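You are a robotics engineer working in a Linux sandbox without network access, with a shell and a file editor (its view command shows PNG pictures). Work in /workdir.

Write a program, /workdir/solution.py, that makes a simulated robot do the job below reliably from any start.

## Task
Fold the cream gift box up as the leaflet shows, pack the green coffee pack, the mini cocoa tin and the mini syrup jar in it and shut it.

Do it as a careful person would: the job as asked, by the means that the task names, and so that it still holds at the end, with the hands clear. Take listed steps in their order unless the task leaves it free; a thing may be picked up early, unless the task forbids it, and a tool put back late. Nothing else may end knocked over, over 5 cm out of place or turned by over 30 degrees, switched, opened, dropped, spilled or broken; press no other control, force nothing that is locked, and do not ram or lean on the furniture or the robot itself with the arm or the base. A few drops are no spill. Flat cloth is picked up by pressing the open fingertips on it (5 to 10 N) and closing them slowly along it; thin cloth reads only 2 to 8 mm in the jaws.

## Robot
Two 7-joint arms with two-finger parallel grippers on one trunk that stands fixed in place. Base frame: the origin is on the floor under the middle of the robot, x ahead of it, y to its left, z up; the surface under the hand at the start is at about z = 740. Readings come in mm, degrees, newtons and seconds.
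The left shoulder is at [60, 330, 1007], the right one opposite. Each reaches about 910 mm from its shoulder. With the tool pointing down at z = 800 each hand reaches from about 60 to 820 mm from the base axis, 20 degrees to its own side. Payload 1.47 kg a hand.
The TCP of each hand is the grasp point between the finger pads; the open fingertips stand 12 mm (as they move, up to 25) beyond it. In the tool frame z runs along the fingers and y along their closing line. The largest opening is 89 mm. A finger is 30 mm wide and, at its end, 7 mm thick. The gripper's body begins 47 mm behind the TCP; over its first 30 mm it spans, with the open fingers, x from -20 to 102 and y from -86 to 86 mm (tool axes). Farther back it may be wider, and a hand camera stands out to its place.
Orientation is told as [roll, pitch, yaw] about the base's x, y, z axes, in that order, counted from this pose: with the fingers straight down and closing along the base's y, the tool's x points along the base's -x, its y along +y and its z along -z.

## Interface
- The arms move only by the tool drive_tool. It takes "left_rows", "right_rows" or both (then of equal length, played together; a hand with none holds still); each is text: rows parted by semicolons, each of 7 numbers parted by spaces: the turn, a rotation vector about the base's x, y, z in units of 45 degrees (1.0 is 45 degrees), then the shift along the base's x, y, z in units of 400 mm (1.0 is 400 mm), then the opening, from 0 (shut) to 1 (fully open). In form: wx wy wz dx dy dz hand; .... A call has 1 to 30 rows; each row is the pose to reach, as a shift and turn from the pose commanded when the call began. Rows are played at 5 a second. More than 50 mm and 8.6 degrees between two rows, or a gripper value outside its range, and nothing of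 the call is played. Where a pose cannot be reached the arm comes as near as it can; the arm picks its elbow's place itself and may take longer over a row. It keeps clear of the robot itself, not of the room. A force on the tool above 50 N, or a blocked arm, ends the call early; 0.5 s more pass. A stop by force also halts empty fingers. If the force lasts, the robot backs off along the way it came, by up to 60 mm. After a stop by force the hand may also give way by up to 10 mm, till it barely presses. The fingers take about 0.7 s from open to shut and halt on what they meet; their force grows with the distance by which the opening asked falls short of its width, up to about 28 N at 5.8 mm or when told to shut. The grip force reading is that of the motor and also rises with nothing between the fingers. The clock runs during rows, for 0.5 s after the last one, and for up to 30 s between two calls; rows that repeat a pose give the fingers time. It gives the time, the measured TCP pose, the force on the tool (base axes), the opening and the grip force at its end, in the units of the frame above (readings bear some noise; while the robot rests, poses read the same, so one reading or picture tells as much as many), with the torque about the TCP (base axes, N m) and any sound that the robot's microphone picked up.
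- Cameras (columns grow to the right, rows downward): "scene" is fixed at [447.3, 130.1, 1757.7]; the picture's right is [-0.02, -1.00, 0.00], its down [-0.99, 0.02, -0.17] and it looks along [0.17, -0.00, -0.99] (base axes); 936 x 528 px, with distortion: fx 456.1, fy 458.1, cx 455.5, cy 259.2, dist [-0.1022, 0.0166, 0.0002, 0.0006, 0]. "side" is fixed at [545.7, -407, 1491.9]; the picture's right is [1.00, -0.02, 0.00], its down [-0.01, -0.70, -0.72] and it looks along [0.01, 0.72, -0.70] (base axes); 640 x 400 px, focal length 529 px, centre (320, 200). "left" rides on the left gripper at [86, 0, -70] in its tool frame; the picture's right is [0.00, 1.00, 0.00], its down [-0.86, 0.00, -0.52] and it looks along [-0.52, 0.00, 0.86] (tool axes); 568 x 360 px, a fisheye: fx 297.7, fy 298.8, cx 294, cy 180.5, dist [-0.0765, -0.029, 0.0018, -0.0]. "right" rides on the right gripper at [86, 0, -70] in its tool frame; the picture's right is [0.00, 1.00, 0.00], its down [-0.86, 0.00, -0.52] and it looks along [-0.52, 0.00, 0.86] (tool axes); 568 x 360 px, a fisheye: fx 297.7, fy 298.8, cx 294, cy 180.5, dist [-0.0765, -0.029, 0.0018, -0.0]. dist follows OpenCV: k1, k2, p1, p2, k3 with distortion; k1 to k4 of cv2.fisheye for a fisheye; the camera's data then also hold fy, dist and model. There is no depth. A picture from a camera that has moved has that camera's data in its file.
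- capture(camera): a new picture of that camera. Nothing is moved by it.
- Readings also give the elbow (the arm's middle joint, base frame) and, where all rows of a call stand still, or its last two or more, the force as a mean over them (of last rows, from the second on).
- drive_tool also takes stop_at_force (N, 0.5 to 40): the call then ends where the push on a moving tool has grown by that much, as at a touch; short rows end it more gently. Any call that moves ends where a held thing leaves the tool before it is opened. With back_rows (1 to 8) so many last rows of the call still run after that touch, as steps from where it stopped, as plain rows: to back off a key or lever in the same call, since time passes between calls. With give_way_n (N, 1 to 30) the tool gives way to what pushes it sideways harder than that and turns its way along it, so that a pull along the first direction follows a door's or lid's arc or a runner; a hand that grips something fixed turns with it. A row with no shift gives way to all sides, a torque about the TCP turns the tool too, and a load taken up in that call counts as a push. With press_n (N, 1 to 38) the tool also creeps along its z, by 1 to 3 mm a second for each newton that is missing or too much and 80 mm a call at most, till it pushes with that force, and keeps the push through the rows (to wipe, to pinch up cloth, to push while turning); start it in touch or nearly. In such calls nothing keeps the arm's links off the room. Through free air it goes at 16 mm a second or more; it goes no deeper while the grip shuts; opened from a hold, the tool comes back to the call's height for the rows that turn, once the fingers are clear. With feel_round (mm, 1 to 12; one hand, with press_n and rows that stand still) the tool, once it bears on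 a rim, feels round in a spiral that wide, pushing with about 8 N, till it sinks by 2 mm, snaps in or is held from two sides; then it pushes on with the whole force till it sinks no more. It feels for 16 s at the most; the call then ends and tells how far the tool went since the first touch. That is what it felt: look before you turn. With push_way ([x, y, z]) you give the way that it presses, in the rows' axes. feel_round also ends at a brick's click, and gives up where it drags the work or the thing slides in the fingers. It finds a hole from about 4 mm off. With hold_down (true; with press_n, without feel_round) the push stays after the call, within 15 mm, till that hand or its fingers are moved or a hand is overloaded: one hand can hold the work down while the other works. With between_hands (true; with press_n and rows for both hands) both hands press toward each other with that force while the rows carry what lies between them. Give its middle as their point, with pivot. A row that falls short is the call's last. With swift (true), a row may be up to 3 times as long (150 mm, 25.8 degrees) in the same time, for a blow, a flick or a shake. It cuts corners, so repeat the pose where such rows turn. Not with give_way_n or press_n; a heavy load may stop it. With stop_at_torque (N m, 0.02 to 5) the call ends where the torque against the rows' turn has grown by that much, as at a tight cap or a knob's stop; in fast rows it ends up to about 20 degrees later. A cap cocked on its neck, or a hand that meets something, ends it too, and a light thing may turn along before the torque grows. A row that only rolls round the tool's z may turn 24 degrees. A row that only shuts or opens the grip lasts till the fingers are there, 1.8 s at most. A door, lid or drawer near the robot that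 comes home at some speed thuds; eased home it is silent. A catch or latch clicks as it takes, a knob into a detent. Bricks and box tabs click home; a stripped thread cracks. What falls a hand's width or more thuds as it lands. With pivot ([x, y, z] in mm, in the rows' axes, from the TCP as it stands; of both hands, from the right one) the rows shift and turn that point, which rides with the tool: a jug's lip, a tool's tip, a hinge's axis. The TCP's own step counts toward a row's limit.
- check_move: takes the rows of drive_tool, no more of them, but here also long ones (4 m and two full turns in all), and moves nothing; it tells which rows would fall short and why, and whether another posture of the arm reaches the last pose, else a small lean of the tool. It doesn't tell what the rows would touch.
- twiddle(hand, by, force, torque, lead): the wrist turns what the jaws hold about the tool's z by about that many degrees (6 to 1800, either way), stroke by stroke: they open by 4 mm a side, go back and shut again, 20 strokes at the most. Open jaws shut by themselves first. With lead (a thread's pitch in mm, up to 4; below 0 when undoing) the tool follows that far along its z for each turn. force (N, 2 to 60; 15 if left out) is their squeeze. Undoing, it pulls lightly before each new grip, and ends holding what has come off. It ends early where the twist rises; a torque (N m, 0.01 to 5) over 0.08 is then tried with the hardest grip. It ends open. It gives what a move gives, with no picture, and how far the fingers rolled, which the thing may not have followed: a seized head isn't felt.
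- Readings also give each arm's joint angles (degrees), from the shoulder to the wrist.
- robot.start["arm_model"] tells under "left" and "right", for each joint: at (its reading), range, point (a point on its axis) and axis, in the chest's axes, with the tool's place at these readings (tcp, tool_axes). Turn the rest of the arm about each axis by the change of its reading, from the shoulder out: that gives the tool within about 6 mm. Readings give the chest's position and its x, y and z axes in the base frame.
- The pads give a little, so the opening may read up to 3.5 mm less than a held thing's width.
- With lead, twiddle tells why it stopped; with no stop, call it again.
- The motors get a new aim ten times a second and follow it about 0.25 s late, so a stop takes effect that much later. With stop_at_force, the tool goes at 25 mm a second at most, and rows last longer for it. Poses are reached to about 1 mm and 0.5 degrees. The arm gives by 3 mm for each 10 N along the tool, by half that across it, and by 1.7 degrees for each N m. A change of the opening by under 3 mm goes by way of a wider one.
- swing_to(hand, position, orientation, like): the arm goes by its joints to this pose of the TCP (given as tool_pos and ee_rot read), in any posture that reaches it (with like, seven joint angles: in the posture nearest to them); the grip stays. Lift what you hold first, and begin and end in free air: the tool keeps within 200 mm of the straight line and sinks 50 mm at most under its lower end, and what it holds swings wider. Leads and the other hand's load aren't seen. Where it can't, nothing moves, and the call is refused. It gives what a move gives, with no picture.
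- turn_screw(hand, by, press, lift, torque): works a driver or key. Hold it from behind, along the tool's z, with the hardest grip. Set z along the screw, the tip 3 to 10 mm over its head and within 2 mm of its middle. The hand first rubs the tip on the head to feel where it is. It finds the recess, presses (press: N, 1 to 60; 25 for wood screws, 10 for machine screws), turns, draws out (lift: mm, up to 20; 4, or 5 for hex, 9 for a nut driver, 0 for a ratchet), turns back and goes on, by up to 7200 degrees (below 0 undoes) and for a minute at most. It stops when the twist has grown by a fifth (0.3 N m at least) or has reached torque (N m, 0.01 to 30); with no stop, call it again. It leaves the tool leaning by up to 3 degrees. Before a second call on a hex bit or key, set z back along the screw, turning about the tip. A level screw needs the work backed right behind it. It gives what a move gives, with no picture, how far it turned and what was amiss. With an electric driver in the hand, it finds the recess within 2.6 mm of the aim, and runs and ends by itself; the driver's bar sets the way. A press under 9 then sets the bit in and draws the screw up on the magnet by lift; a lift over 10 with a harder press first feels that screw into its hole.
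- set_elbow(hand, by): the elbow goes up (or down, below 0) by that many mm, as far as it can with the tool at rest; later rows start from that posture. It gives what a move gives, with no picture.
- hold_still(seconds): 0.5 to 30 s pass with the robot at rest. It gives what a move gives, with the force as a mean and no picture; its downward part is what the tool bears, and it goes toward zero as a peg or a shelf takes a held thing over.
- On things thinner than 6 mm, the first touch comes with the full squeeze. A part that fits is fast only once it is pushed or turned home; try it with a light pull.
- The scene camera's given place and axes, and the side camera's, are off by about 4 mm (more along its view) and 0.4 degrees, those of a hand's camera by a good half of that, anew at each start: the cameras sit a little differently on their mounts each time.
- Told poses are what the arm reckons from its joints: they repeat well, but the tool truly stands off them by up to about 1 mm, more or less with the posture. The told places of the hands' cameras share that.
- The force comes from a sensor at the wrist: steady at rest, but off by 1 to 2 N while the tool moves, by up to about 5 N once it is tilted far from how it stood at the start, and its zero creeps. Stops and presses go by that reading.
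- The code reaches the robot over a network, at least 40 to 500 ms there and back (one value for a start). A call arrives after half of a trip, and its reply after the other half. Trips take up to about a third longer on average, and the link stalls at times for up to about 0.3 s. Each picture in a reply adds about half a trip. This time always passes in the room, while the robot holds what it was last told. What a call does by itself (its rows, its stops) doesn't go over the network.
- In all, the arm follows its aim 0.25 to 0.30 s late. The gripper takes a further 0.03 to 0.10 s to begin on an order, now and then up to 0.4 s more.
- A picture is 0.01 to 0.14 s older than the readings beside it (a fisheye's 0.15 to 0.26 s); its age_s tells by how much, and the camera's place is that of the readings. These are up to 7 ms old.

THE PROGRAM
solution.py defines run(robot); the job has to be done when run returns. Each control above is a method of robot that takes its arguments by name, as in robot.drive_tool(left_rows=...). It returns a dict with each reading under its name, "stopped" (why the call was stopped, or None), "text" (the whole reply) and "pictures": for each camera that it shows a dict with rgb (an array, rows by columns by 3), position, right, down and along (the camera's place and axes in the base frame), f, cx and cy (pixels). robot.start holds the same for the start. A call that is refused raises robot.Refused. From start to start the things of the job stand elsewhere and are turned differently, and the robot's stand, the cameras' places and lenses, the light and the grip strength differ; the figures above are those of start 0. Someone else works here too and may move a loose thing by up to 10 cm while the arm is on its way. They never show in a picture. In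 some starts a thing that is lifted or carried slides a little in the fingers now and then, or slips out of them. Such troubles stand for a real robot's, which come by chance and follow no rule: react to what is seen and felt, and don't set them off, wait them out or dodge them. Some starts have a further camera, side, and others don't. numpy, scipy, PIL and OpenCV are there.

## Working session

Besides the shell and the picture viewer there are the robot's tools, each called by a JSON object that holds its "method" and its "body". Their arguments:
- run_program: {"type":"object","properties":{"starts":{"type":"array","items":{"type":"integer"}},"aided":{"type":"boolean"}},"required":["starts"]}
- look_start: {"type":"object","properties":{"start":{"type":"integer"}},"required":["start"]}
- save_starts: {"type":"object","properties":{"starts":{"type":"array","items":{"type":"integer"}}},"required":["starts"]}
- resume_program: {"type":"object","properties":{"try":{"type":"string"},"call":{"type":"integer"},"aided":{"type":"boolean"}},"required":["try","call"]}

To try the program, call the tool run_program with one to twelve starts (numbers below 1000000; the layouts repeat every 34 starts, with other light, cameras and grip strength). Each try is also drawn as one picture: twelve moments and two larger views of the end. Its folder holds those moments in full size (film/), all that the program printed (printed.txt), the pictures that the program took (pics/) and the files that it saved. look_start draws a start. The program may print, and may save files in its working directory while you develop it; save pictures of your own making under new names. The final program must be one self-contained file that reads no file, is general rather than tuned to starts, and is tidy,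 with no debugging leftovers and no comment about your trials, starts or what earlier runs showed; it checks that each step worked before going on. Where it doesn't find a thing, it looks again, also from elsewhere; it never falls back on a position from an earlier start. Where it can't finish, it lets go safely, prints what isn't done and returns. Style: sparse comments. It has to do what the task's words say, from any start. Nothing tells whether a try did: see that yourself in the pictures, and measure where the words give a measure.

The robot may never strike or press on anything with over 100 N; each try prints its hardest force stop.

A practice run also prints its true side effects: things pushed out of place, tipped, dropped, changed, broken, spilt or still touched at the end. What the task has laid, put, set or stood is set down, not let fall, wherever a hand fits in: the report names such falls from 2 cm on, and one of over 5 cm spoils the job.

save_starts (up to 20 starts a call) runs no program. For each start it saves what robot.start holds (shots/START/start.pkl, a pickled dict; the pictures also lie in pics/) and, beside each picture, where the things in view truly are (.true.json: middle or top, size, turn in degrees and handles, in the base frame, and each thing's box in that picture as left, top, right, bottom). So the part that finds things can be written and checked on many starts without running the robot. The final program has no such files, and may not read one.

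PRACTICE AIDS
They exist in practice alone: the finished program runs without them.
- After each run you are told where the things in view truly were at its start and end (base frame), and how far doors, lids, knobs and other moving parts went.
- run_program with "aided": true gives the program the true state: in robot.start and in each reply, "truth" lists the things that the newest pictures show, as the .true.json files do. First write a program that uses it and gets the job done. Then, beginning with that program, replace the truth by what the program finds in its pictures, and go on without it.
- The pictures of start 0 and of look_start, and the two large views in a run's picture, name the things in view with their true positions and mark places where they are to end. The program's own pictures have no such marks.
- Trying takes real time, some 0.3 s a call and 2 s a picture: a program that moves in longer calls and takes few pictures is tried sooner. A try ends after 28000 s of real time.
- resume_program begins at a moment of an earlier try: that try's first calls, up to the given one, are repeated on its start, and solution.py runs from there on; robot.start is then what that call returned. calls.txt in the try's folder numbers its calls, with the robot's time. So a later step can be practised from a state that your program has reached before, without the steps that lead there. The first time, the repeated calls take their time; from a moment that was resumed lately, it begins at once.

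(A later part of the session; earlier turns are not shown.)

```bash
cd /workdir; sed -n 1,420p solution.py
```

```text
import functools
import heapq
import itertools
import re

import cv2
import numpy as np
from scipy import ndimage, optimize
from scipy.spatial.transform import Rotation

X, Y, Z = np.eye(3)
DOWN = np.diag([-1., 1., -1.])
HANDS = ('left', 'right')
SIDE = {'left': 1, 'right': -1}
HAND = {1: 'left', -1: 'right'}
OTHER = {'left': 'right', 'right': 'left'}
TABLE = 740.
SPAN = 88.7
AMPLE = 24.
CARRY, HOVER = 68., 100.
MAST = np.array([-105., 0.])


class Trouble(Exception):
    pass


def unit(v):
    v = np.asarray(v, float)
    return v / np.linalg.norm(v)


def rot(axis, deg):
    return Rotation.from_rotvec(unit(axis) * np.radians(deg)).as_matrix()


def rotvec(R):
    return Rotation.from_matrix(R).as_rotvec()


def wrap(deg):
    return (deg + 180) % 360 - 180


def sin(deg):
    return np.sin(np.radians(deg))


def cos(deg):
    return np.cos(np.radians(deg))


def tool(fingers, camera):
    """Tool orientation from the way the fingers point and the side the camera is on."""
    z = unit(fingers)
    x = unit(camera - z * (camera @ z))
    return np.stack([x, np.cross(z, x), z], 1)


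def tip(gap, x=0., y=0.):
    """A point level with the fingertips, in the tool frame."""
    return np.array([x, y, np.interp(gap / SPAN, [0, .25, .5, .75, 1], [23.7, 24.6, 23.3, 19, 11.7])])


class Frame:
    def __init__(self, o, R):
        self.o, self.R = np.asarray(o, float), R

    @staticmethod
    def flat(x, y, yaw):
        return Frame([x, y, TABLE], rot(Z, yaw))

    @property
    def yaw(self):
        return np.degrees(np.arctan2(self.R[1, 0], self.R[0, 0]))

    def out(self, p):
        return self.o + np.asarray(p, float) @ self.R.T

    def into(self, p):
        return (np.asarray(p, float) - self.o) @ self.R

    def sub(self, p, R=np.eye(3)):
        return Frame(self.out(p), self.R @ R)

    def at(self, p, R, gap, point=None):
        """The pose (TCP, orientation, gap) that puts a point of the tool, by default its tip, at p."""
        R = self.R @ R
        return self.out(p) - R @ (tip(gap) if point is None else point), R, gap


WORLD = Frame(np.zeros(3), np.eye(3))


def shifted(pose, by, gap=None):
    return pose[0] + by, pose[1], pose[2] if gap is None else gap


def backed(pose, mm, gap=None):
    return shifted(pose, -mm * pose[1][:, 2], gap)


def raised(pose, height):
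    return shifted(pose, Z * max(0, TABLE + height - pose[0][2]))


def turned(pose, point, axis, deg):
    R = rot(axis, deg)
    return point + R @ (pose[0] - point), R @ pose[1], pose[2]


def between(a, b, k):
    turn = Rotation.from_rotvec(rotvec(b[1] @ a[1].T) * k).as_matrix()
    return a[0] + (b[0] - a[0]) * k, turn @ a[1], a[2] + (b[2] - a[2]) * k


def rows_needed(a, b, step, turn):
    return int(max(np.linalg.norm(b[0] - a[0]) / step, np.degrees(np.linalg.norm(rotvec(b[1] @ a[1].T))) / turn,
                   abs(b[2] - a[2]) / max(step, 4), 1e-3) - 1e-6) + 1


def dense(path, step, turn):
    out = []
    for a, b in zip(path, path[1:]):
        n = rows_needed(a, b, step, turn)
        out += [between(a, b, (k + 1) / n) for k in range(n)]
    return out


class Arm:
    RADII = np.array([56, 56, 58, 56, 52, 54, 50, 30, 46, 56, 54, 50, 50, 28, 24, 24, 24.])
    LINKS = 11
    HAND = np.array([[0, 0, -150], [-5, 0, -90], [86, 0, -70], [0, 40, -50], [0, -40, -50], [0, 0, 2.]])

    def __init__(self, model, chest, side):
        self.side = side
        self.axes = np.array([unit(a) for a in model['axis']])
        self.points = np.array(model['point']) + chest
        self.zero = np.array(model['at'])
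        self.tcp = np.array(model['tcp']) + chest
        self.R = Rotation.from_matrix(np.array(model['tool_axes']).T).as_matrix()
        self.low, self.high = np.array(model['range']).T
        self.low[3] += 15  # The elbow is never quite straight.
        self.K = np.array([np.cross(np.eye(3), a) for a in self.axes])
        self.KK = self.K @ self.K

    def fk(self, q):
        d = (q - self.zero)[:, None, None]
        R, t, P, A = np.eye(3), np.zeros(3), [], []
        for a, p, Q in zip(self.axes, self.points, np.eye(3) + sin(d) * self.K + (1 - cos(d)) * self.KK):
            P.append(R @ p + t)
            A.append(R @ a)
            R = R @ Q
            t = P[-1] - R @ p
        return R @ self.tcp + t, R @ self.R, np.array(P), np.array(A)

    def ik(self, q, p, R, tries=12):
        """Least joint motion from q, as the rows are played. Gives the joints, the miss and the free direction."""
        for _ in range(tries):
            t, Q, P, A = self.fk(q)
            D = R @ Q.T
            e = np.r_[(p - t) / 300, D[2, 1] - D[1, 2], D[0, 2] - D[2, 0], D[1, 0] - D[0, 1]] * [1, 1, 1, .5, .5, .5]
            J = np.vstack([np.cross(A, t - P).T / 300, A.T])
            if np.abs(e).max() < 2e-3:
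                break
            d = J.T @ np.linalg.solve(J @ J.T + 1e-4 * np.eye(6), e)
            q = q + np.degrees(d * min(1, .3 / np.abs(d).max()))
        return q, np.abs(e).max() * 300, J

    def postures(self, p, R):
        """Postures that reach a pose: elbow up, then swung round to either side."""
        sign = np.sign(self.axes[0, 2])
        w = p - R[:, 2] * 247 - self.points[0]
        q = np.array([sign * np.degrees(np.arctan2(w[1], w[0])), 20, 0, 100, 0, 60, 0])
        for pose in dense([(*self.fk(q)[:2], 0), (p, R, 0)], 60, 20):
            q, miss, J = self.ik(q, *pose[:2])
        found = [q]
        for way in (1, -1):
            q, last = found[0], way * np.array([1., 0, -1, 0, 0, 0, 0])
            for k in range(10):
                free = np.linalg.svd(self.ik(q, p, R)[2])[2][-1]
                last = free * np.sign(free @ last)
                q = self.ik(q + 14 * last, p, R)[0]
                found += [q] * (k % 2)
        return [wrap(q) for q in found] if miss < 2 else []

    def spheres(self, q):
        """The links as spheres; the housings of elbow and wrist stand out to the arm's own side."""
        t, R, P, A = self.fk(q)
        upper, fore = P[3] - P[1], A[4] * ((P[3] - P[5]) @ A[4])
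        elbow, wrist = self.side * A[3], self.side * A[5]
        return np.array([P[1] + .35 * upper + 20 * elbow, P[1] + .7 * upper, P[3], P[3] + 68 * elbow,
                         P[5] + fore + 50 * elbow, P[5] + .75 * fore + 10 * elbow, P[5] + .48 * fore,
                         P[5] + .22 * fore + 70 * wrist, P[5] + 58 * wrist, P[5], t - 235 * R[:, 2],
                         *(t + self.HAND @ R.T)])


class Plan:
    """A way to the start of a path: rows out, perhaps a swing of the joints, and rows back."""

    def __init__(self, least, cost, path, first, out, swing=None, back=()):
        self.least, self.path, self.first = least, path, first
        self.score = min(least, 40) - cost - .3 * max(abs(first[2]) - 45, 0)
        self.out, self.swing, self.back, self.number = out, swing, back, 0


class Rig:
    def __init__(self, robot):
        self.robot, self.reply = robot, robot.start
        chest = np.array(robot.start['chest position'])
        self.arm = {h: Arm(robot.start['arm_model'][h], chest, SIDE[h]) for h in HANDS}
        self.cmd = {h: (*self.pose(h), min(self.gap(h), SPAN)) for h in HANDS}
        self.wall, self.leaflet, self.solids, self.others = np.inf, None, [], None
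        self.held, self.clicks = {}, 0

    def pose(self, h):
        R = Rotation.from_euler('xyz', self.reply[h + '_ee_rot'], degrees=True).as_matrix() @ DOWN
        return np.array(self.reply[h + '_tool_pos'], float), R

    def point(self, h, point):
        p, R = self.pose(h)
        return p + R @ point

    def gap(self, h):
        return self.reply[h + '_finger_gap']

    def force(self, h):
        return np.array(self.reply[h + '_force'], float)

    def joints(self, h):
        return np.array(self.reply[h + '_joint angles'], float)

    def astray(self, h):
        """How much farther a hand is from its commanded pose than its load accounts for."""
        (p, R), (aim, aimed, _) = self.pose(h), self.cmd[h]
        return np.linalg.norm(p - aim) + 100 * np.linalg.norm(rotvec(R @ aimed.T)) - np.linalg.norm(self.force(h))

    def play(self, paths, step=45., turn=8., touch=None):
        """Moves one hand, or both in step, through lists of poses. A push that grows by touch (N) is an error."""
        paths = {h: [self.cmd[h]] + list(path) for h, path in paths.items()}
        rows = {h: [] for h in paths}
        for i in range(max(map(len, paths.values())) - 1):
            legs = {h: (p[min(i, len(p) - 1)], p[min(i + 1, len(p) - 1)]) for h, p in paths.items()}
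            n = max(rows_needed(*leg, step, turn) for leg in legs.values())
            for h, leg in legs.items():
                rows[h] += [between(*leg, (k + 1) / n) for k in range(n)]
        if not rows[h]:
            return
        for i in range(0, len(rows[h]), 30):
            part = {h: r[i:i + 30] for h, r in rows.items()}
            for h, r in part.items():
                self.guard(h, r)
            self.reply = self.robot.drive_tool(**{h + '_rows': self.text(h, r) for h, r in part.items()},
                                               **({'stop_at_force': touch} if touch else {}))
            stopped = self.reply['stopped']
            self.clicks += 'click' in str(self.reply.get('heard'))
            for h, r in part.items():
                moved = np.linalg.norm(r[-1][0] - self.cmd[h][0]) > 5
                self.cmd[h] = r[-1]
                if moved and self.astray(h) > 20:
                    stopped = stopped or 'the %s hand fell short' % h
                if stopped or moved and self.astray(h) > 4:
                    self.cmd[h] = (*self.pose(h), min(self.gap(h), SPAN) if stopped and h not in self.held else r[-1][2])
            for hand, (what, least) in list(self.held.items()):
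                if self.gap(hand) < least:
                    del self.held[hand]
                    raise Trouble('the %s slipped out of the fingers' % what)
            if stopped and 'left the tool' in stopped:
                # Card that gives way in the jaws reads like a lost load.
                done = i + int((re.findall(r'row (\d+)', stopped) or [len(part[h])])[0])
                return self.play({h: r[max(done - 2, 0):] for h, r in rows.items()}, step, turn, touch)
            if stopped:
                raise Trouble('a move was stopped: ' + stopped)

    def guard(self, h, rows):
        q, arm = self.joints(h), self.arm[h]
        limit = max(self.wall, (arm.spheres(q)[:, 1] + arm.RADII).max()) + 6
        for pose in rows:
            q = arm.ik(q, *pose[:2])[0]
            if (arm.spheres(q)[:, 1] + arm.RADII).max() > limit:
                raise Trouble('the %s arm would meet the wall' % h)

    def text(self, h, rows):
        p0, R0, _ = self.cmd[h]
        return ';'.join(' '.join('%.5f' % v for v in (*np.degrees(rotvec(R @ R0.T)) / 45, *(p - p0) / 400,
                                                      np.clip(gap / SPAN, 0, 1))) for p, R, gap in rows)

    def perform(self, h, *legs):
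        """Enters and plays legs (hand, poses, step, action afterwards) in which the other hand has a part too."""
        self.enter(h, [pose for leg in legs if leg[0] == h for pose in leg[1]])
        for hand, poses, step, *after in legs:
            self.go(hand, *poses, step=step, turn=6)
            for action in after:
                action()

    def go(self, h, *path, **options):
        return self.play({h: path}, **options)

    def move(self, h, by, **options):
        return self.go(h, shifted(self.cmd[h], by), **options)

    def grip(self, h, gap):
        self.cmd[h] = shifted(self.cmd[h], 0, gap)
        self.go(h, self.cmd[h])
        return self.gap(h)

    def take(self, h, what, least, most):
        """Shuts the fingers on something whose thickness lies between these bounds."""
        gap = self.grip(h, 0)
        if gap > most:
            self.grip(h, min(gap + 10, SPAN))
            gap = self.grip(h, 0)
        self.held[h] = what, min(gap, least)
        if not least < gap < most:
            raise Trouble('the %s is not in the fingers: they read %.1f mm' % (what, gap))

    def holder(self, what):
        return next((h for h, held in self.held.items() if held[0] == what), None)

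    def release(self, h, gap, far):
        self.held.pop(h, None)
        self.grip(h, gap)
        self.go(h, backed(self.cmd[h], far), step=25)

    def bear(self, h, force, rest=0.):
        """Gives way, or pushes on, until the hand bears down with this force and has no sideways load."""
        for _ in range(9):
            f = self.force(h) - rest
            if abs(f[2] - force) < 3.5 and np.hypot(*f[:2]) < 2.5:
                break
            self.move(h, np.clip([f[0] / 2.2, f[1] / 2.2, (f[2] - force) / 2.6], -5, 5), step=2.5)

    def feel(self, h, way, force, far, step):
        """Steps along a direction until the push, read at rest, has grown by force."""
        rest = self.force(h)
        for _ in range(int(far / step) + 1):
            self.move(h, way * step)
            push = (rest - self.force(h)) @ way
            if push >= force:
                return push
        return None

    def press(self, h, force):
        """Bears down on what lies just under the hand."""
        rest = self.force(h)
        if self.feel(h, -Z, 3, 12, 2.) is None:
            raise Trouble('nothing to press on')
        self.bear(h, force, rest)

    def from_leaflet(self, points):
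        x, y, z = np.moveaxis(self.leaflet.into(points), -1, 0)
        return np.maximum.reduce([.48 * z - .88 * x, z - 270, np.abs(y) - 215])

    def room(self, h, q, transit=False, alone=False):
        """The least clearance (mm) of a posture from joint limits, the room and the other arm; in transit, the work too."""
        arm = self.arm[h]
        c, r, n = arm.spheres(q), arm.RADII, arm.LINKS
        gaps = [3 * np.minimum(q - arm.low, arm.high - q), self.wall - c[:, 1] - r, c[:n, 2] - r[:n] - TABLE,
                np.linalg.norm(c[:, :2] - MAST, axis=1) - r - 35]
        if not alone:
            gaps.append(np.linalg.norm(c[:, None] - self.others[:, None], axis=3) - r[:, None] - r - 20)
            gaps[-1][:, n:, n:] += 35 if transit else 60
        if self.leaflet:
            gaps.append(self.from_leaflet(c) - r)
        if transit:
            gaps.append(c[:, 2] - r - TABLE - 25)
            for frame, low, high in self.solids:
                p = frame.into(c)
                gaps.append(np.linalg.norm(p - np.clip(p, low, high), axis=1) - r + 10)
        return min(g.min() for g in gaps)

    def rehearse(self, h, q, path, transit=False, floor=-499, alone=False):
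        """The least clearance along a path of poses played from a posture, and the posture at its end."""
        least = np.inf
        for pose in dense(path, 45, 15):
            q, miss, _ = self.arm[h].ik(q, *pose[:2])
            # Near a singular shoulder or wrist there is no telling which way the arm turns.
            regular = 3 * np.hypot(q[[1, 5]], (np.abs(q[[2, 4]]) - 90) / 2).min() - 30
            least = min(least, max(regular, 2), self.room(h, q, transit, alone) if miss < 2 else -500)
            if least < floor:
                break
        return least, q

    def high(self, h, pose):
        """A pose of the same orientation above everything on the table, on the hand's own side."""
        wrist = pose[0] - 200 * pose[1][:, 2]
        wrist[0] = np.clip(wrist[0], 280, 430)
        wrist[1] = np.clip(wrist[1], 170, min(330, self.wall - 190)) if h == 'left' else np.clip(wrist[1], -380, -170)
        p = wrist + 200 * pose[1][:, 2]
        p[2] = max(p[2], TABLE + 260)
        return p, pose[1], pose[2]

    def plan(self, h, path, later):
        """The best way to the first pose of a path, for the sake of the whole path and of later poses."""
        now, plans = self.cmd[h], []

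        def best():
            return max(plans, key=lambda plan: plan.score)

        def leave(pose):
            """A hand that stands in a tight place is free to go, if that makes it no tighter."""
            least, q = self.rehearse(h, self.joints(h), [now, now, pose])
            return (max(least, 30) if least > tight - 3 else least), q

        def course(q, floor=-499):
            least, q = self.rehearse(h, q, path, False, floor)
            return min(least, self.rehearse(h, q, [path[-1], *later], False, floor, True)[0])

        tight = self.rehearse(h, self.joints(h), [now, now])[0]
        for cost, clear in enumerate((110, 180, 260)):
            over = [raised(now, clear), raised(path[0], clear)]
            a, q = leave(over[0])
            b, q = self.rehearse(h, q, over, True)
            c, q = self.rehearse(h, q, over[1:] + path[:1])
            plans.append(Plan(min(a, b, c, course(q)), 2 * cost, path, q, over + path[:1]))
            if best().score > AMPLE:
                return best()
        exits = []
        nearer = shifted(raised(now, 150), 60 * unit((self.arm[h].points[0] - now[0]) * [1, 1, 0]))
        for way in ([raised(now, 180)], [raised(now, 270)], [raised(backed(now, 70), 220)], [raised(now, 180), self.high(h, now)],
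```

```bash
cd /workdir && sed -n 420,900p solution.py
```

```text
        for way in ([raised(now, 180)], [raised(now, 270)], [raised(backed(now, 70), 220)], [raised(now, 180), self.high(h, now)],
                    [raised(now, 90), nearer, self.high(h, now)],
                    *[[raised(now, 90), turned(raised(now, 180), now[0], Z, angle)] for angle in (-40, 40)]):
            a, q = leave(way[0])
            b, q = self.rehearse(h, q, way, True)
            exits.append((min(a, b), q, way))
        for way in ([raised(path[0], 180)], [raised(path[0], 270)], [self.high(h, path[0]), raised(path[0], 180)]):
            for end in self.arm[h].postures(*way[0][:2]):
                floor = best().score + 5
                b, first = self.rehearse(h, end, way[:1] + way, True, floor)
                if b > floor:
                    c, first = self.rehearse(h, first, way[-1:] + path[:1], False, floor)
                    b = min(b, c, course(first, floor) if c > floor else c)
                for a, q, out in exits:
                    cost = 5 + .06 * np.abs(end - q)[:6].max() + len(way) + len(out)
                    if min(a, b, 40) - cost > best().score:
                        swung = min(self.room(h, q + k * (end - q), True) for k in np.linspace(.1, .9, 9))
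                        plans.append(Plan(min(a, b, swung), cost, path, first, out, (way[0], end), way[1:] + path[:1]))
        return best()

    def mind(self, h, plan=None):
        """Notes the room that an arm takes up: as it stands, or all along the path of a plan."""
        arm, postures = self.arm[h], [plan.first if plan else self.joints(h)]
        for pose in dense(plan.path if plan else [], 45, 15):
            postures.append(arm.ik(postures[-1], *pose[:2])[0])
        self.others = np.array([arm.spheres(q) for q in postures])

    def choose(self, h, paths, beside=None, enough=AMPLE, later=()):
        """The plan for whichever path suits the arm best; the first with enough room will do."""
        self.mind(OTHER[h], beside)
        plans = []
        for number, path in enumerate(paths):
            plans.append(self.plan(h, path, later))
            plans[-1].number = number
            if plans[-1].least > enough:
                break
        return max(plans, key=lambda plan: plan.score)

    def follow(self, h, plan):
        if plan.least < 0:
            raise Trouble('the %s arm has no room for its next move' % h)
        self.go(h, *plan.out)
        if plan.swing:
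            self.swing(h, *plan.swing)
            self.go(h, *plan.back)
        return plan

    def enter(self, h, *paths, **options):
        """Brings the hand to the first pose of one of these paths. The other one makes way if it is idle."""
        plan = self.choose(h, paths, **options)
        if plan.least < 12 and OTHER[h] not in self.held and 'beside' not in options:
            self.park(OTHER[h])
            plan = self.choose(h, paths, **options)
        return self.follow(h, plan)

    def park(self, *hands):
        """Takes hands out of the way, as far as there is room; one may have to wait for the other."""
        for h in hands * len(hands):
            place = [330, min(300, self.wall - 190) if h == 'left' else -380, TABLE + 260]
            if np.linalg.norm(self.cmd[h][0] - place) > 50:
                plan = self.choose(h, [[WORLD.at(place, tool(-Z, camera), 40)] for camera in (-Y, X, Y)])
                if plan.least > 1:
                    self.follow(h, plan)

    def swing(self, h, pose, q):
        angles = Rotation.from_matrix(pose[1] @ DOWN.T).as_euler('xyz', degrees=True)
        self.reply = self.robot.swing_to(hand=h, position=pose[0].tolist(), orientation=angles.tolist(), like=q.tolist())
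        self.cmd[h] = (pose[0], pose[1], self.cmd[h][2])
        if self.reply['stopped']:
            self.cmd[h] = (*self.pose(h), self.cmd[h][2])
            raise Trouble('a swing was stopped: ' + self.reply['stopped'])


# The blank, in the frame of its base: x toward the lid, y to the left. Hinges lie at half the card's thickness.
CARD, HALF_DEPTH, HALF_WIDTH, HEIGHT = 2.6, 51.4, 93.2, 51.1
EAR_HINGE, LID, WING_HINGE = 90., 99.7, 82.


def mirrored(half):
    return half + [(x, -y) for x, y in half[::-1]]


def panels():
    """Name, parent, hinge point, hinge axis and outline of each panel of the flat blank."""
    top = HALF_DEPTH + HEIGHT
    yield 'base', None, (0, 0), X, mirrored([(-52, 93.2), (52, 93.2)])
    yield 'front', 'base', (-HALF_DEPTH, 0), Y, mirrored([(-91, 3), (-94, 8), (-102, 11), (-102, 91), (-51, 91)])
    yield 'back', 'base', (HALF_DEPTH, 0), -Y, mirrored([(51, 90), (top, 90)])
    yield 'lid', 'back', (top, 0), -Y, mirrored([(top, 82), (top + LID, 82)])
    yield 'tuck', 'lid', (top + LID, 0), -Y, mirrored([(202, 77), (227, 77), (237, 74.3), (244.3, 67), (247, 57)])
    for side, hand in HAND.items():
        for name, parent, hinge, outline in (
                ('front ear', 'front', EAR_HINGE, [(-54, 90), (-54, 138), (-85, 138), (-99, 114), (-100, 90)]),
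                ('back ear', 'back', EAR_HINGE, [(54, 90), (54, 138), (85, 138), (99, 114), (100, 90)]),
                ('wall', 'base', HALF_WIDTH, [(-52.5, 93), (-52.5, 144.3), (52.5, 144.3), (52.5, 93)]),
                ('rim', hand + ' wall', 144.3, [(-52, 144), (-49, 151.1), (49, 151.1), (52, 144)]),
                ('inner wall', hand + ' rim', 151.1, [(-49, 151), (-46, 201.5), (46, 201.5), (49, 151)]),
                ('wing', 'lid', WING_HINGE, [(106, 82), (110, 95), (120, 105), (150, 124), (181, 124), (196, 82)])):
            yield hand + ' ' + name, parent, (0, side * hinge), side * X, [(x, side * y) for x, y in outline]


def card_shape(angles, loose=()):
    """The faces of the box with its creases at these angles, each with whether it hangs on no loose crease."""
    placed, firm, faces = {None: WORLD}, {None: True}, []
    for name, parent, hinge, axis, outline in panels():
        hinge, turn = np.array([*hinge, CARD / 2]), rot(axis, angles.get(name, 0))
        placed[name], firm[name] = placed[parent].sub(hinge - turn @ hinge, turn), firm[parent] and name not in loose
        faces += [(placed[name].out([(x, y, z) for x, y in outline]), firm[name]) for z in (0, CARD)]
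    return faces


def prism(outline, height):
    low, high = (np.array([(x, y, z) for x, y in outline], float) for z in (0, height))
    sides = [np.array([low[k - 1], low[k], high[k], high[k - 1]]) for k in range(len(low))]
    return [(face, True) for face in [low, high] + sides]


def ring(face, step):
    """Points along the edges of a face, and the way each edge runs."""
    points, ways = [], []
    for a, b in zip(face, np.roll(face, -1, 0)):
        n = int(np.linalg.norm(b - a) / step) + 1
        points += [a + (b - a) * (k + .5) / n for k in range(n)]
        ways += [unit(b - a)] * n
    return np.array(points), np.array(ways)


def yellowness(rgb):
    """Low on the blue table and higher on everything that lies on it, in light and shade alike."""
    level = np.log(rgb + 6)
    return (level[..., 0] + level[..., 1]) / 2 - level[..., 2]


class View:
    """A picture. The mount is the camera's error: a shift (mm) and a turn (degrees) in its own axes."""

    def __init__(self, picture, mount):
        self.data, self.mount = picture, mount
        self.rgb = picture['rgb'].astype(np.float32)
        self.told = Frame(picture['position'], np.stack([picture[k] for k in ('right', 'down', 'along')], 1))

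    def pixels(self, points):
        camera = self.told.sub(self.mount[:3], Rotation.from_rotvec(np.radians(self.mount[3:])).as_matrix())
        x, y, z = np.moveaxis(camera.into(points), -1, 0)
        k = self.data.get('dist', np.zeros(5))
        off = np.hypot(x, y) + 1e-9
        if self.data.get('model') == 'fisheye':
            r = np.minimum(np.arctan2(off, z), 1.3)
            gain = r * np.polyval([*k[3::-1], 1], r * r) / off
            x, y = x * gain, y * gain
        else:
            z = np.maximum(z, off / 1.7)
            x, y, r2 = x / z, y / z, (off / z) ** 2
            gain = np.polyval([k[4], k[1], k[0], 1], r2)
            x, y = (x * gain + 2 * k[2] * x * y + k[3] * (r2 + 2 * x * x), y * gain + 2 * k[3] * x * y + k[2] * (r2 + 2 * y * y))
        f = self.data['f']
        return np.stack([f * x + self.data['cx'], self.data.get('fy', f) * y + self.data['cy']], -1)

    def read(self, pixels, image=None):
        """The values at a two-dimensional array of pixels; NaN outside the picture."""
        image = self.rgb if image is None else image
        return cv2.remap(image, pixels.astype(np.float32), None, cv2.INTER_LINEAR, borderValue=(np.nan,) * 4)

    def cover(self, faces, frame):
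        mask = np.zeros(self.rgb.shape[:2], np.uint8)
        for face, _ in faces:
            corners = np.concatenate([np.linspace(a, b, 5)[:-1] for a, b in zip(face, np.roll(face, -1, 0))])
            cv2.fillPoly(mask, [(self.pixels(frame.out(corners)) * 16).astype(np.int32)], 1, shift=4)
        return mask.astype(np.float32)

    def contour(self, faces, frame):
        """The points of the trusted faces that lie on the silhouette, their pixels and the outward normals there."""
        points, ways = (np.concatenate(k) for k in zip(*[ring(face, 6) for face, sure in faces if sure]))
        at = self.pixels(frame.out(points))
        way = self.pixels(frame.out(points + ways)) - at
        normal = way[:, ::-1] * [1, -1] / (np.linalg.norm(way, axis=1, keepdims=True) + 1e-9)
        covered = self.read(at[:, None] + normal[:, None] * np.array([-3, -1.2, 1.2, 3])[:, None], self.cover(faces, frame))
        behind, ahead = covered[:, :2].mean(1), covered[:, 2:].mean(1)
        keep = np.abs(behind - ahead) > .85
        return points[keep], at[keep], (normal * np.sign(behind - ahead)[:, None])[keep]

    def edges(self, faces, frame, reach):
        """Where the silhouette's points truly meet the table, within reach (mm); and how many were looked for."""
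        points, at, normal = self.contour(faces, frame)
        if not len(points):
            return points, at, normal, 0
        n = int(reach * self.data['f'] / np.linalg.norm(self.told.o - frame.o)) + 2
        steps = np.arange(-n - 4, n + 5)
        rgb = self.read(at[:, None] + normal[:, None] * steps[:, None])
        yellow = ndimage.uniform_filter1d(np.nan_to_num(yellowness(rgb), nan=9), 3)
        inside, outside = yellow[:, 1:-7], yellow[:, 7:-1]
        table = np.percentile(outside.min(1), 25)
        fall = np.where((outside < table + .25) & (inside < 3), np.minimum(inside - outside, .5), 0)
        linear = np.nan_to_num(rgb[..., :2].mean(-1) - np.exp(table) * rgb[..., 2])
        slope = np.maximum(linear[:, 3:-5] - linear[:, 5:-3], 0) * (fall > .22)
        best = np.argmax(fall * (1 + slope / (slope.max(1, keepdims=True) + 1)) - .1 * np.abs(steps[4:-4]) / n, 1)
        weight = slope ** 2 * (np.abs(np.arange(2 * n + 1) - best[:, None]) <= 2)
        found = weight.sum(1) > 0
        shift = weight @ steps[4:-4] / (weight.sum(1) + 1e-9)
        return points[found], (at + normal * shift[:, None])[found], normal[found], len(points)


def met(views, faces, frame):
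    """How many points of a shape's silhouette lie on edges in the pictures, and how many it has."""
    seen = [view.edges(faces, frame, 3) for view in views]
    return sum((np.abs(((view.pixels(frame.out(points)) - at) * normal).sum(1)) < 1.5).sum()
               for view, (points, at, normal, _) in zip(views, seen)), sum(k[3] for k in seen)


def fit(views, faces, frame, reach=12., calibrate=False):
    """Lays a shape's silhouette on the pictures. Gives its frame and the share of the silhouette that was met."""
    mounts = list({id(view.mount): view.mount for view in views}.values()) if calibrate else []
    doubt = np.tile([3, 3, 3, .3, .3, .3], len(mounts))
    for far in (reach, reach / 2, 3, 2):
        seen = [view.edges(faces, frame, far) for view in views]

        def misses(x):
            for mount, value in zip(mounts, x[3:].reshape(-1, 6)):
                mount[:] = value
            pose = Frame.flat(*x[:3])
            return np.concatenate([((view.pixels(pose.out(points)) - at) * normal).sum(1)
                                   for view, (points, at, normal, _) in zip(views, seen)])

        def cost(x):
            e = misses(x) / (.5 + far / 6)
            return np.r_[np.sign(e) * np.sqrt(np.log1p(e * e)), (x[:3] - start[:3]) / 4, 2 * x[3:] / doubt]

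        start = np.concatenate([frame.o[:2], [frame.yaw], *mounts])
        x = optimize.least_squares(cost, start, max_nfev=15).x
        frame, e = Frame.flat(*x[:3]), misses(x)
    return frame, (np.abs(e) < 1.5).sum() / max(sum(k[3] for k in seen), 1)


class Chart:
    """A picture redrawn on a level plane: rows run along x, columns along y."""
    CELL = 3.
    CORNER = np.array([120., -420.])
    POINTS = CORNER + CELL * np.moveaxis(np.mgrid[:380, :380], 0, -1)

    def __init__(self, view, height=0.):
        self.view = view
        self.pixels = view.pixels(np.dstack([self.POINTS, np.full(self.POINTS.shape[:2], TABLE + height)]))
        self.rgb = view.read(self.pixels, cv2.GaussianBlur(view.rgb, (0, 0), .7))
        yellow, red = yellowness(self.rgb), np.log((self.rgb[..., 0] + 6) / (self.rgb[..., 1] + 6))
        lit = np.where(self.rgb.max(-1) > 25, yellow, np.nan)[70:260, 130:330]
        table = yellow < np.nanpercentile(lit, 8) + .1
        self.yellow, self.red = yellow - np.median(yellow[table]), red - np.median(red[table])
        self.blue = self.yellow < .14

    def edges(self):
        """The blue table's front, right and left edge."""
        blue = ndimage.binary_opening(self.blue, iterations=3)
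        rows, columns = (np.flatnonzero(blue.sum(axis) > 25) for axis in (1, 0))
        return (*self.POINTS[rows[0], columns[0]] - self.CELL / 2, self.POINTS[0, columns[-1], 1])

    def within(self, front, right, left, depth):
        x, y = np.moveaxis(self.POINTS, -1, 0)
        return (x > front) & (x < front + depth) & (y > right) & (y < left)

    def shadow(self, faces, frame):
        """The cells that a shape hides, with a margin."""
        return ndimage.binary_dilation(self.view.read(self.pixels, self.view.cover(faces, frame)) > .5, iterations=4)

    def leaflet(self, allowed):
        """The middle of the leaflet's foot, with x running away from it."""
        labels, _ = ndimage.label(ndimage.binary_opening(~self.blue & allowed, iterations=5))
        far = labels[np.flatnonzero(allowed.any(1))[-8]]
        if not far.any():
            return None
        hull = cv2.convexHull(self.POINTS[labels == np.bincount(far[far > 0]).argmax()].astype(np.float32))[:, 0]
        sides = [(a, b) for a, b in zip(hull, np.roll(hull, -1, 0)) if a[1] - b[1] > 2 * abs(a[0] - b[0])]
        a, b = max(sides, key=lambda side: side[0][1] - side[1][1])
        foot = Frame.flat(*a, np.degrees(np.arctan2(b[0] - a[0], a[1] - b[1])))
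        x, y, _ = foot.into(np.c_[hull, np.full(len(hull), TABLE)]).T
        return foot.sub([0, (y[x < 25].min() + y[x < 25].max()) / 2, 0])

    def spot(self, item, allowed):
        """Where the most of an item's colour lies amid blue, if there is enough of it."""
        colour = ndimage.uniform_filter((item.colour(self.yellow, self.red) & allowed).astype(float), 13)
        blue = self.blue.astype(float)
        around = (ndimage.uniform_filter(blue, 37) * 37 ** 2 - ndimage.uniform_filter(blue, 25) * 25 ** 2) / (37 ** 2 - 25 ** 2)
        score = ndimage.gaussian_filter(colour, 3) * (around > .3)
        return self.POINTS[np.unravel_index(score.argmax(), score.shape)] if score.max() > item.share else None

    def search(self, faces, near, yaws, allowed):
        """The frame at which a shape's silhouette best parts something from the table."""
        image = np.nan_to_num(np.clip(self.yellow - .25, -.2, .2)).astype(np.float32)
        cell, best = np.round((near - self.CORNER) / self.CELL).astype(int), (-np.inf, None)
        half = int(max(np.abs(face).max() for face, _ in faces) * 1.25 / self.CELL) + 6
        patch = np.dstack([self.POINTS[tuple(cell)] + self.CELL * np.moveaxis(np.mgrid[-half:half + 1, -half:half + 1], 0, -1),
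                           np.full((2 * half + 1,) * 2, TABLE)])
        padded, pixels = np.pad(image, half), self.view.pixels(patch)
        for yaw in yaws:
            mask = np.nan_to_num(self.view.read(pixels, self.view.cover(faces, Frame.flat(*self.POINTS[tuple(cell)], yaw))))
            score = cv2.matchTemplate(padded, mask - cv2.GaussianBlur(mask, (0, 0), 4), cv2.TM_CCORR) * allowed
            if score.max() > best[0]:
                best = score.max(), Frame.flat(*self.POINTS[np.unravel_index(score.argmax(), score.shape)], yaw)
        return best[1]


class Item:
    """Something to pack: its size, its place in the box and its colour against the table's."""

    def __init__(self, name, size, slot, share, colour):
        self.name, self.size, self.slot, self.share, self.colour = name, size, slot, share, colour
        self.round = size[0] == size[1]
        self.radius = size[0] / 2 if self.round else np.hypot(*size[:2]) / 2
        self.frame, self.packed = None, False
        corners = [(cos(a), sin(a)) for a in range(0, 360, 20)] if self.round else [(1, 1), (-1, 1), (-1, -1), (1, -1)]
        self.faces = prism(np.array(corners) * size[:2] / 2, size[2])


def goods():
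    return [Item('coffee pack', (75, 42, 32), (4, 46), .3, lambda yellow, red: (yellow > .2) & (red < .2 * yellow)),
            Item('cocoa tin', (44, 44, 37), (21, -8), .07, lambda yellow, red: (red > .4) & (red > .8 * yellow)),
            Item('syrup jar', (40, 40, 40), (-15, -47), .25, lambda yellow, red: (yellow > .68) & (red < .58 * yellow))]


FLAT = card_shape({})
LOCKED = {'front ear': 90, 'back ear': 90, 'wall': 90, 'rim': 88, 'inner wall': 92}


class Site:
    """What is known of the table and the things on it."""

    def __init__(self, rig):
        self.rig, self.items = rig, goods()
        self.mounts = {camera: np.zeros(6) for camera in ('scene', 'left')}
        self.box, self.faces, self.edges = None, FLAT, None
        self.angles, self.loose, self.locked = {}, set(), set()

    def look(self, camera):
        return View(self.rig.robot.capture(camera=camera)['pictures'][camera], self.mounts[camera])

    def look_from(self, point, sides, height=250):
        """A picture by the left hand of a point on the table, from the first of these sides that suits the arm."""
        above = np.array([min(point[0], 700), point[1], TABLE + height])
        paths = [[WORLD.at(above + .3 * height * side, tool(-Z, side), SPAN)] for side in sides]
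        plan = self.rig.enter('left', *paths)
        return self.look('left'), plan.number

    def read_room(self, view):
        chart = Chart(view)
        front, right, left = self.edges = chart.edges()
        self.rig.wall = left
        if self.box:
            far = chart.within(front + 250, right + 10, left - 10, 330)
            self.rig.leaflet = chart.leaflet(far & ~chart.shadow(self.faces, self.box))

    def search(self, view, yaws):
        chart = Chart(view)
        front, right, left = self.edges
        near = self.box.o[:2] if self.box else np.array([front + 170, right + 240])
        return fit([view], self.faces, chart.search(self.faces, near, yaws, chart.within(front - 30, right - 30, left, 450)))

    def survey(self):
        """Finds the table, the leaflet and the blank, and learns the cameras' errors from the blank's outline."""
        rig = self.rig
        self.read_room(View(rig.reply['pictures']['scene'], self.mounts['scene']))
        rig.wall -= 10
        rig.park('right')
        for attempt in range(4):
            for mount in self.mounts.values():
                mount[:] = 0
            scene = self.look('scene')
            self.box, share = self.search(scene, range(0, 360, 5))
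            self.read_room(scene)
            rig.wall -= 10
            if share < .4:
                rig.park('left')
                continue
            self.spot_items(scene)
            sides, views = [-X, -Y, X, Y], []
            for _ in range(2):
                view, k = self.look_from(self.box.out([50, 0, 0]), sides)
                views.append(view)
                sides = [sides[k - 2], sides[k - 1], sides[k - 3]] if len(sides) == 4 else sides
            box, share = fit(views, FLAT, self.box, 24)
            box, share = fit(views + [scene], FLAT, box, 24, calibrate=True)
            shares = [fit([view], FLAT, box, 3)[1] for view in views + [scene]]
            if min(shares) > .3:
                self.box = box
                self.shape({})
                self.read_room(scene)
                for view in [scene] + views:
                    self.spot_items(view)
                return
        raise Trouble('the flat box was not found')

    def spot_items(self, view):
        for item in self.items:
            if not item.packed:
                self.spot(item, view)

    def spot(self, item, view):
        """Looks for an item on the table in one picture, and notes its place if it is there."""
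        high, low = Chart(view, item.size[2] - 4), Chart(view)
        near = high.spot(item, high.within(*self.edges, 520) & ~high.shadow(self.faces, self.box))
        if near is None:
            return False
        yaws = [0] if item.round else range(0, 180, 10)
        frame = low.search(item.faces, near, yaws, np.linalg.norm(low.POINTS - near, axis=2) < 25)
        frame, share = fit([view], item.faces, frame, 6)
        if share > .4:
            item.frame = frame
        return share > .4

    def find(self, item):
        """Finds an item on the table, looking from several places if need be."""
        if self.spot(item, self.look('scene')):
            return
        front, _, left = self.edges
        places = [item.frame.o] * bool(item.frame) + [np.array([front + x, left - 170]) for x in (100, 250, 380)]
        for place in places:
            view, _ = self.look_from(place, [-X, -Y, X])
            if self.spot(item, view) or self.spot(item, self.look('scene')):
                return
        raise Trouble('the %s was not found' % item.name)

    def shape(self, angles):
        self.angles.update(angles)
        self.faces = card_shape(self.angles, self.loose)
        self.place(self.box)

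    def gauge(self, name, usual):
        """Measures the angle of a crease. Where it is hidden, it is taken to be the usual one."""
        views, angles = [self.look('scene'), self.look('left')], np.arange(0, usual + 21, 3)
        shapes = [card_shape({**self.angles, name: angle}, [name]) for angle in angles]
        scores = np.array([met(views, [(face, not firm) for face, firm in faces], self.box)[0] for faces in shapes])
        best = np.where(np.abs(angles - usual) > 15, (scores - 8) / 1.3, scores).argmax()
        peak = np.maximum(scores - .7 * scores[best], 0) * (np.abs(angles - angles[best]) < 7)
        self.shape({name: peak @ angles / peak.sum() if scores[best] > 1.4 * np.median(scores) + 8 else usual})
        return self.angles[name]

    def confirm(self, name, usual, least):
        if self.gauge(name, usual) < least:
            raise Trouble('the crease of the %s is not bent enough' % name)

    def outline(self):
        """Points round the panels of the box, in its own frame, with the front wall upright."""
        return np.concatenate([ring(face, 30)[0] for face, _ in card_shape({**self.angles, 'front': 90})[::2]])

    def place(self, box):
        corners = np.concatenate([face for face, _ in self.faces])
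        parts = corners[corners[:, 2] < 75], corners[corners[:, 2] > 75]
        self.box, self.rig.solids = box, [(box, part.min(0), part.max(0)) for part in parts if len(part)]

    def locate(self, free=()):
        """Finds the box again, and tells by how much (mm) it has moved. Free hands may be moved for a better view."""
        for attempt in range(3):
            scene = self.look('scene')
            views = [scene, self.look('left')]
            box, share = fit(views, self.faces, self.box, 8)
            other, other_share = fit(views, self.faces, self.search(scene, self.box.yaw + np.arange(-60, 61, 5))[0], 8)
            if other_share > share + .08:
                box, share = other, other_share
            if share > .3 or not free:
                break
            if 'right' in free:
                self.rig.park('right')
            if 'left' in free:
                self.look_from(self.box.o, [rot(Z, 120 * attempt + a) @ Y for a in (45, 90, 0)], 300)
        if share < .15:
            if free:
                raise Trouble('the box was lost from sight')
            return 0.
        moved = np.linalg.norm(box.o - self.box.o) + 2 * abs(wrap(box.yaw - self.box.yaw))
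        self.place(box)
        return moved

    def clearance(self, points, ignored=None):
        """How far points at the table's height are from the wall, the robot, the leaflet and the items."""
        gaps = [self.rig.wall - points[..., 1], points[..., 0] - 190]
        gaps += [self.rig.from_leaflet(points)] if self.rig.leaflet else []
        gaps += [np.linalg.norm((points - item.frame.o)[..., :2], axis=-1) - item.radius
                 for item in self.items if item.frame and not item.packed and item is not ignored]
        return np.min(gaps, 0)


def lowest(R, gap):
    """How far the lowest fingertip corner lies below the tip's middle."""
```

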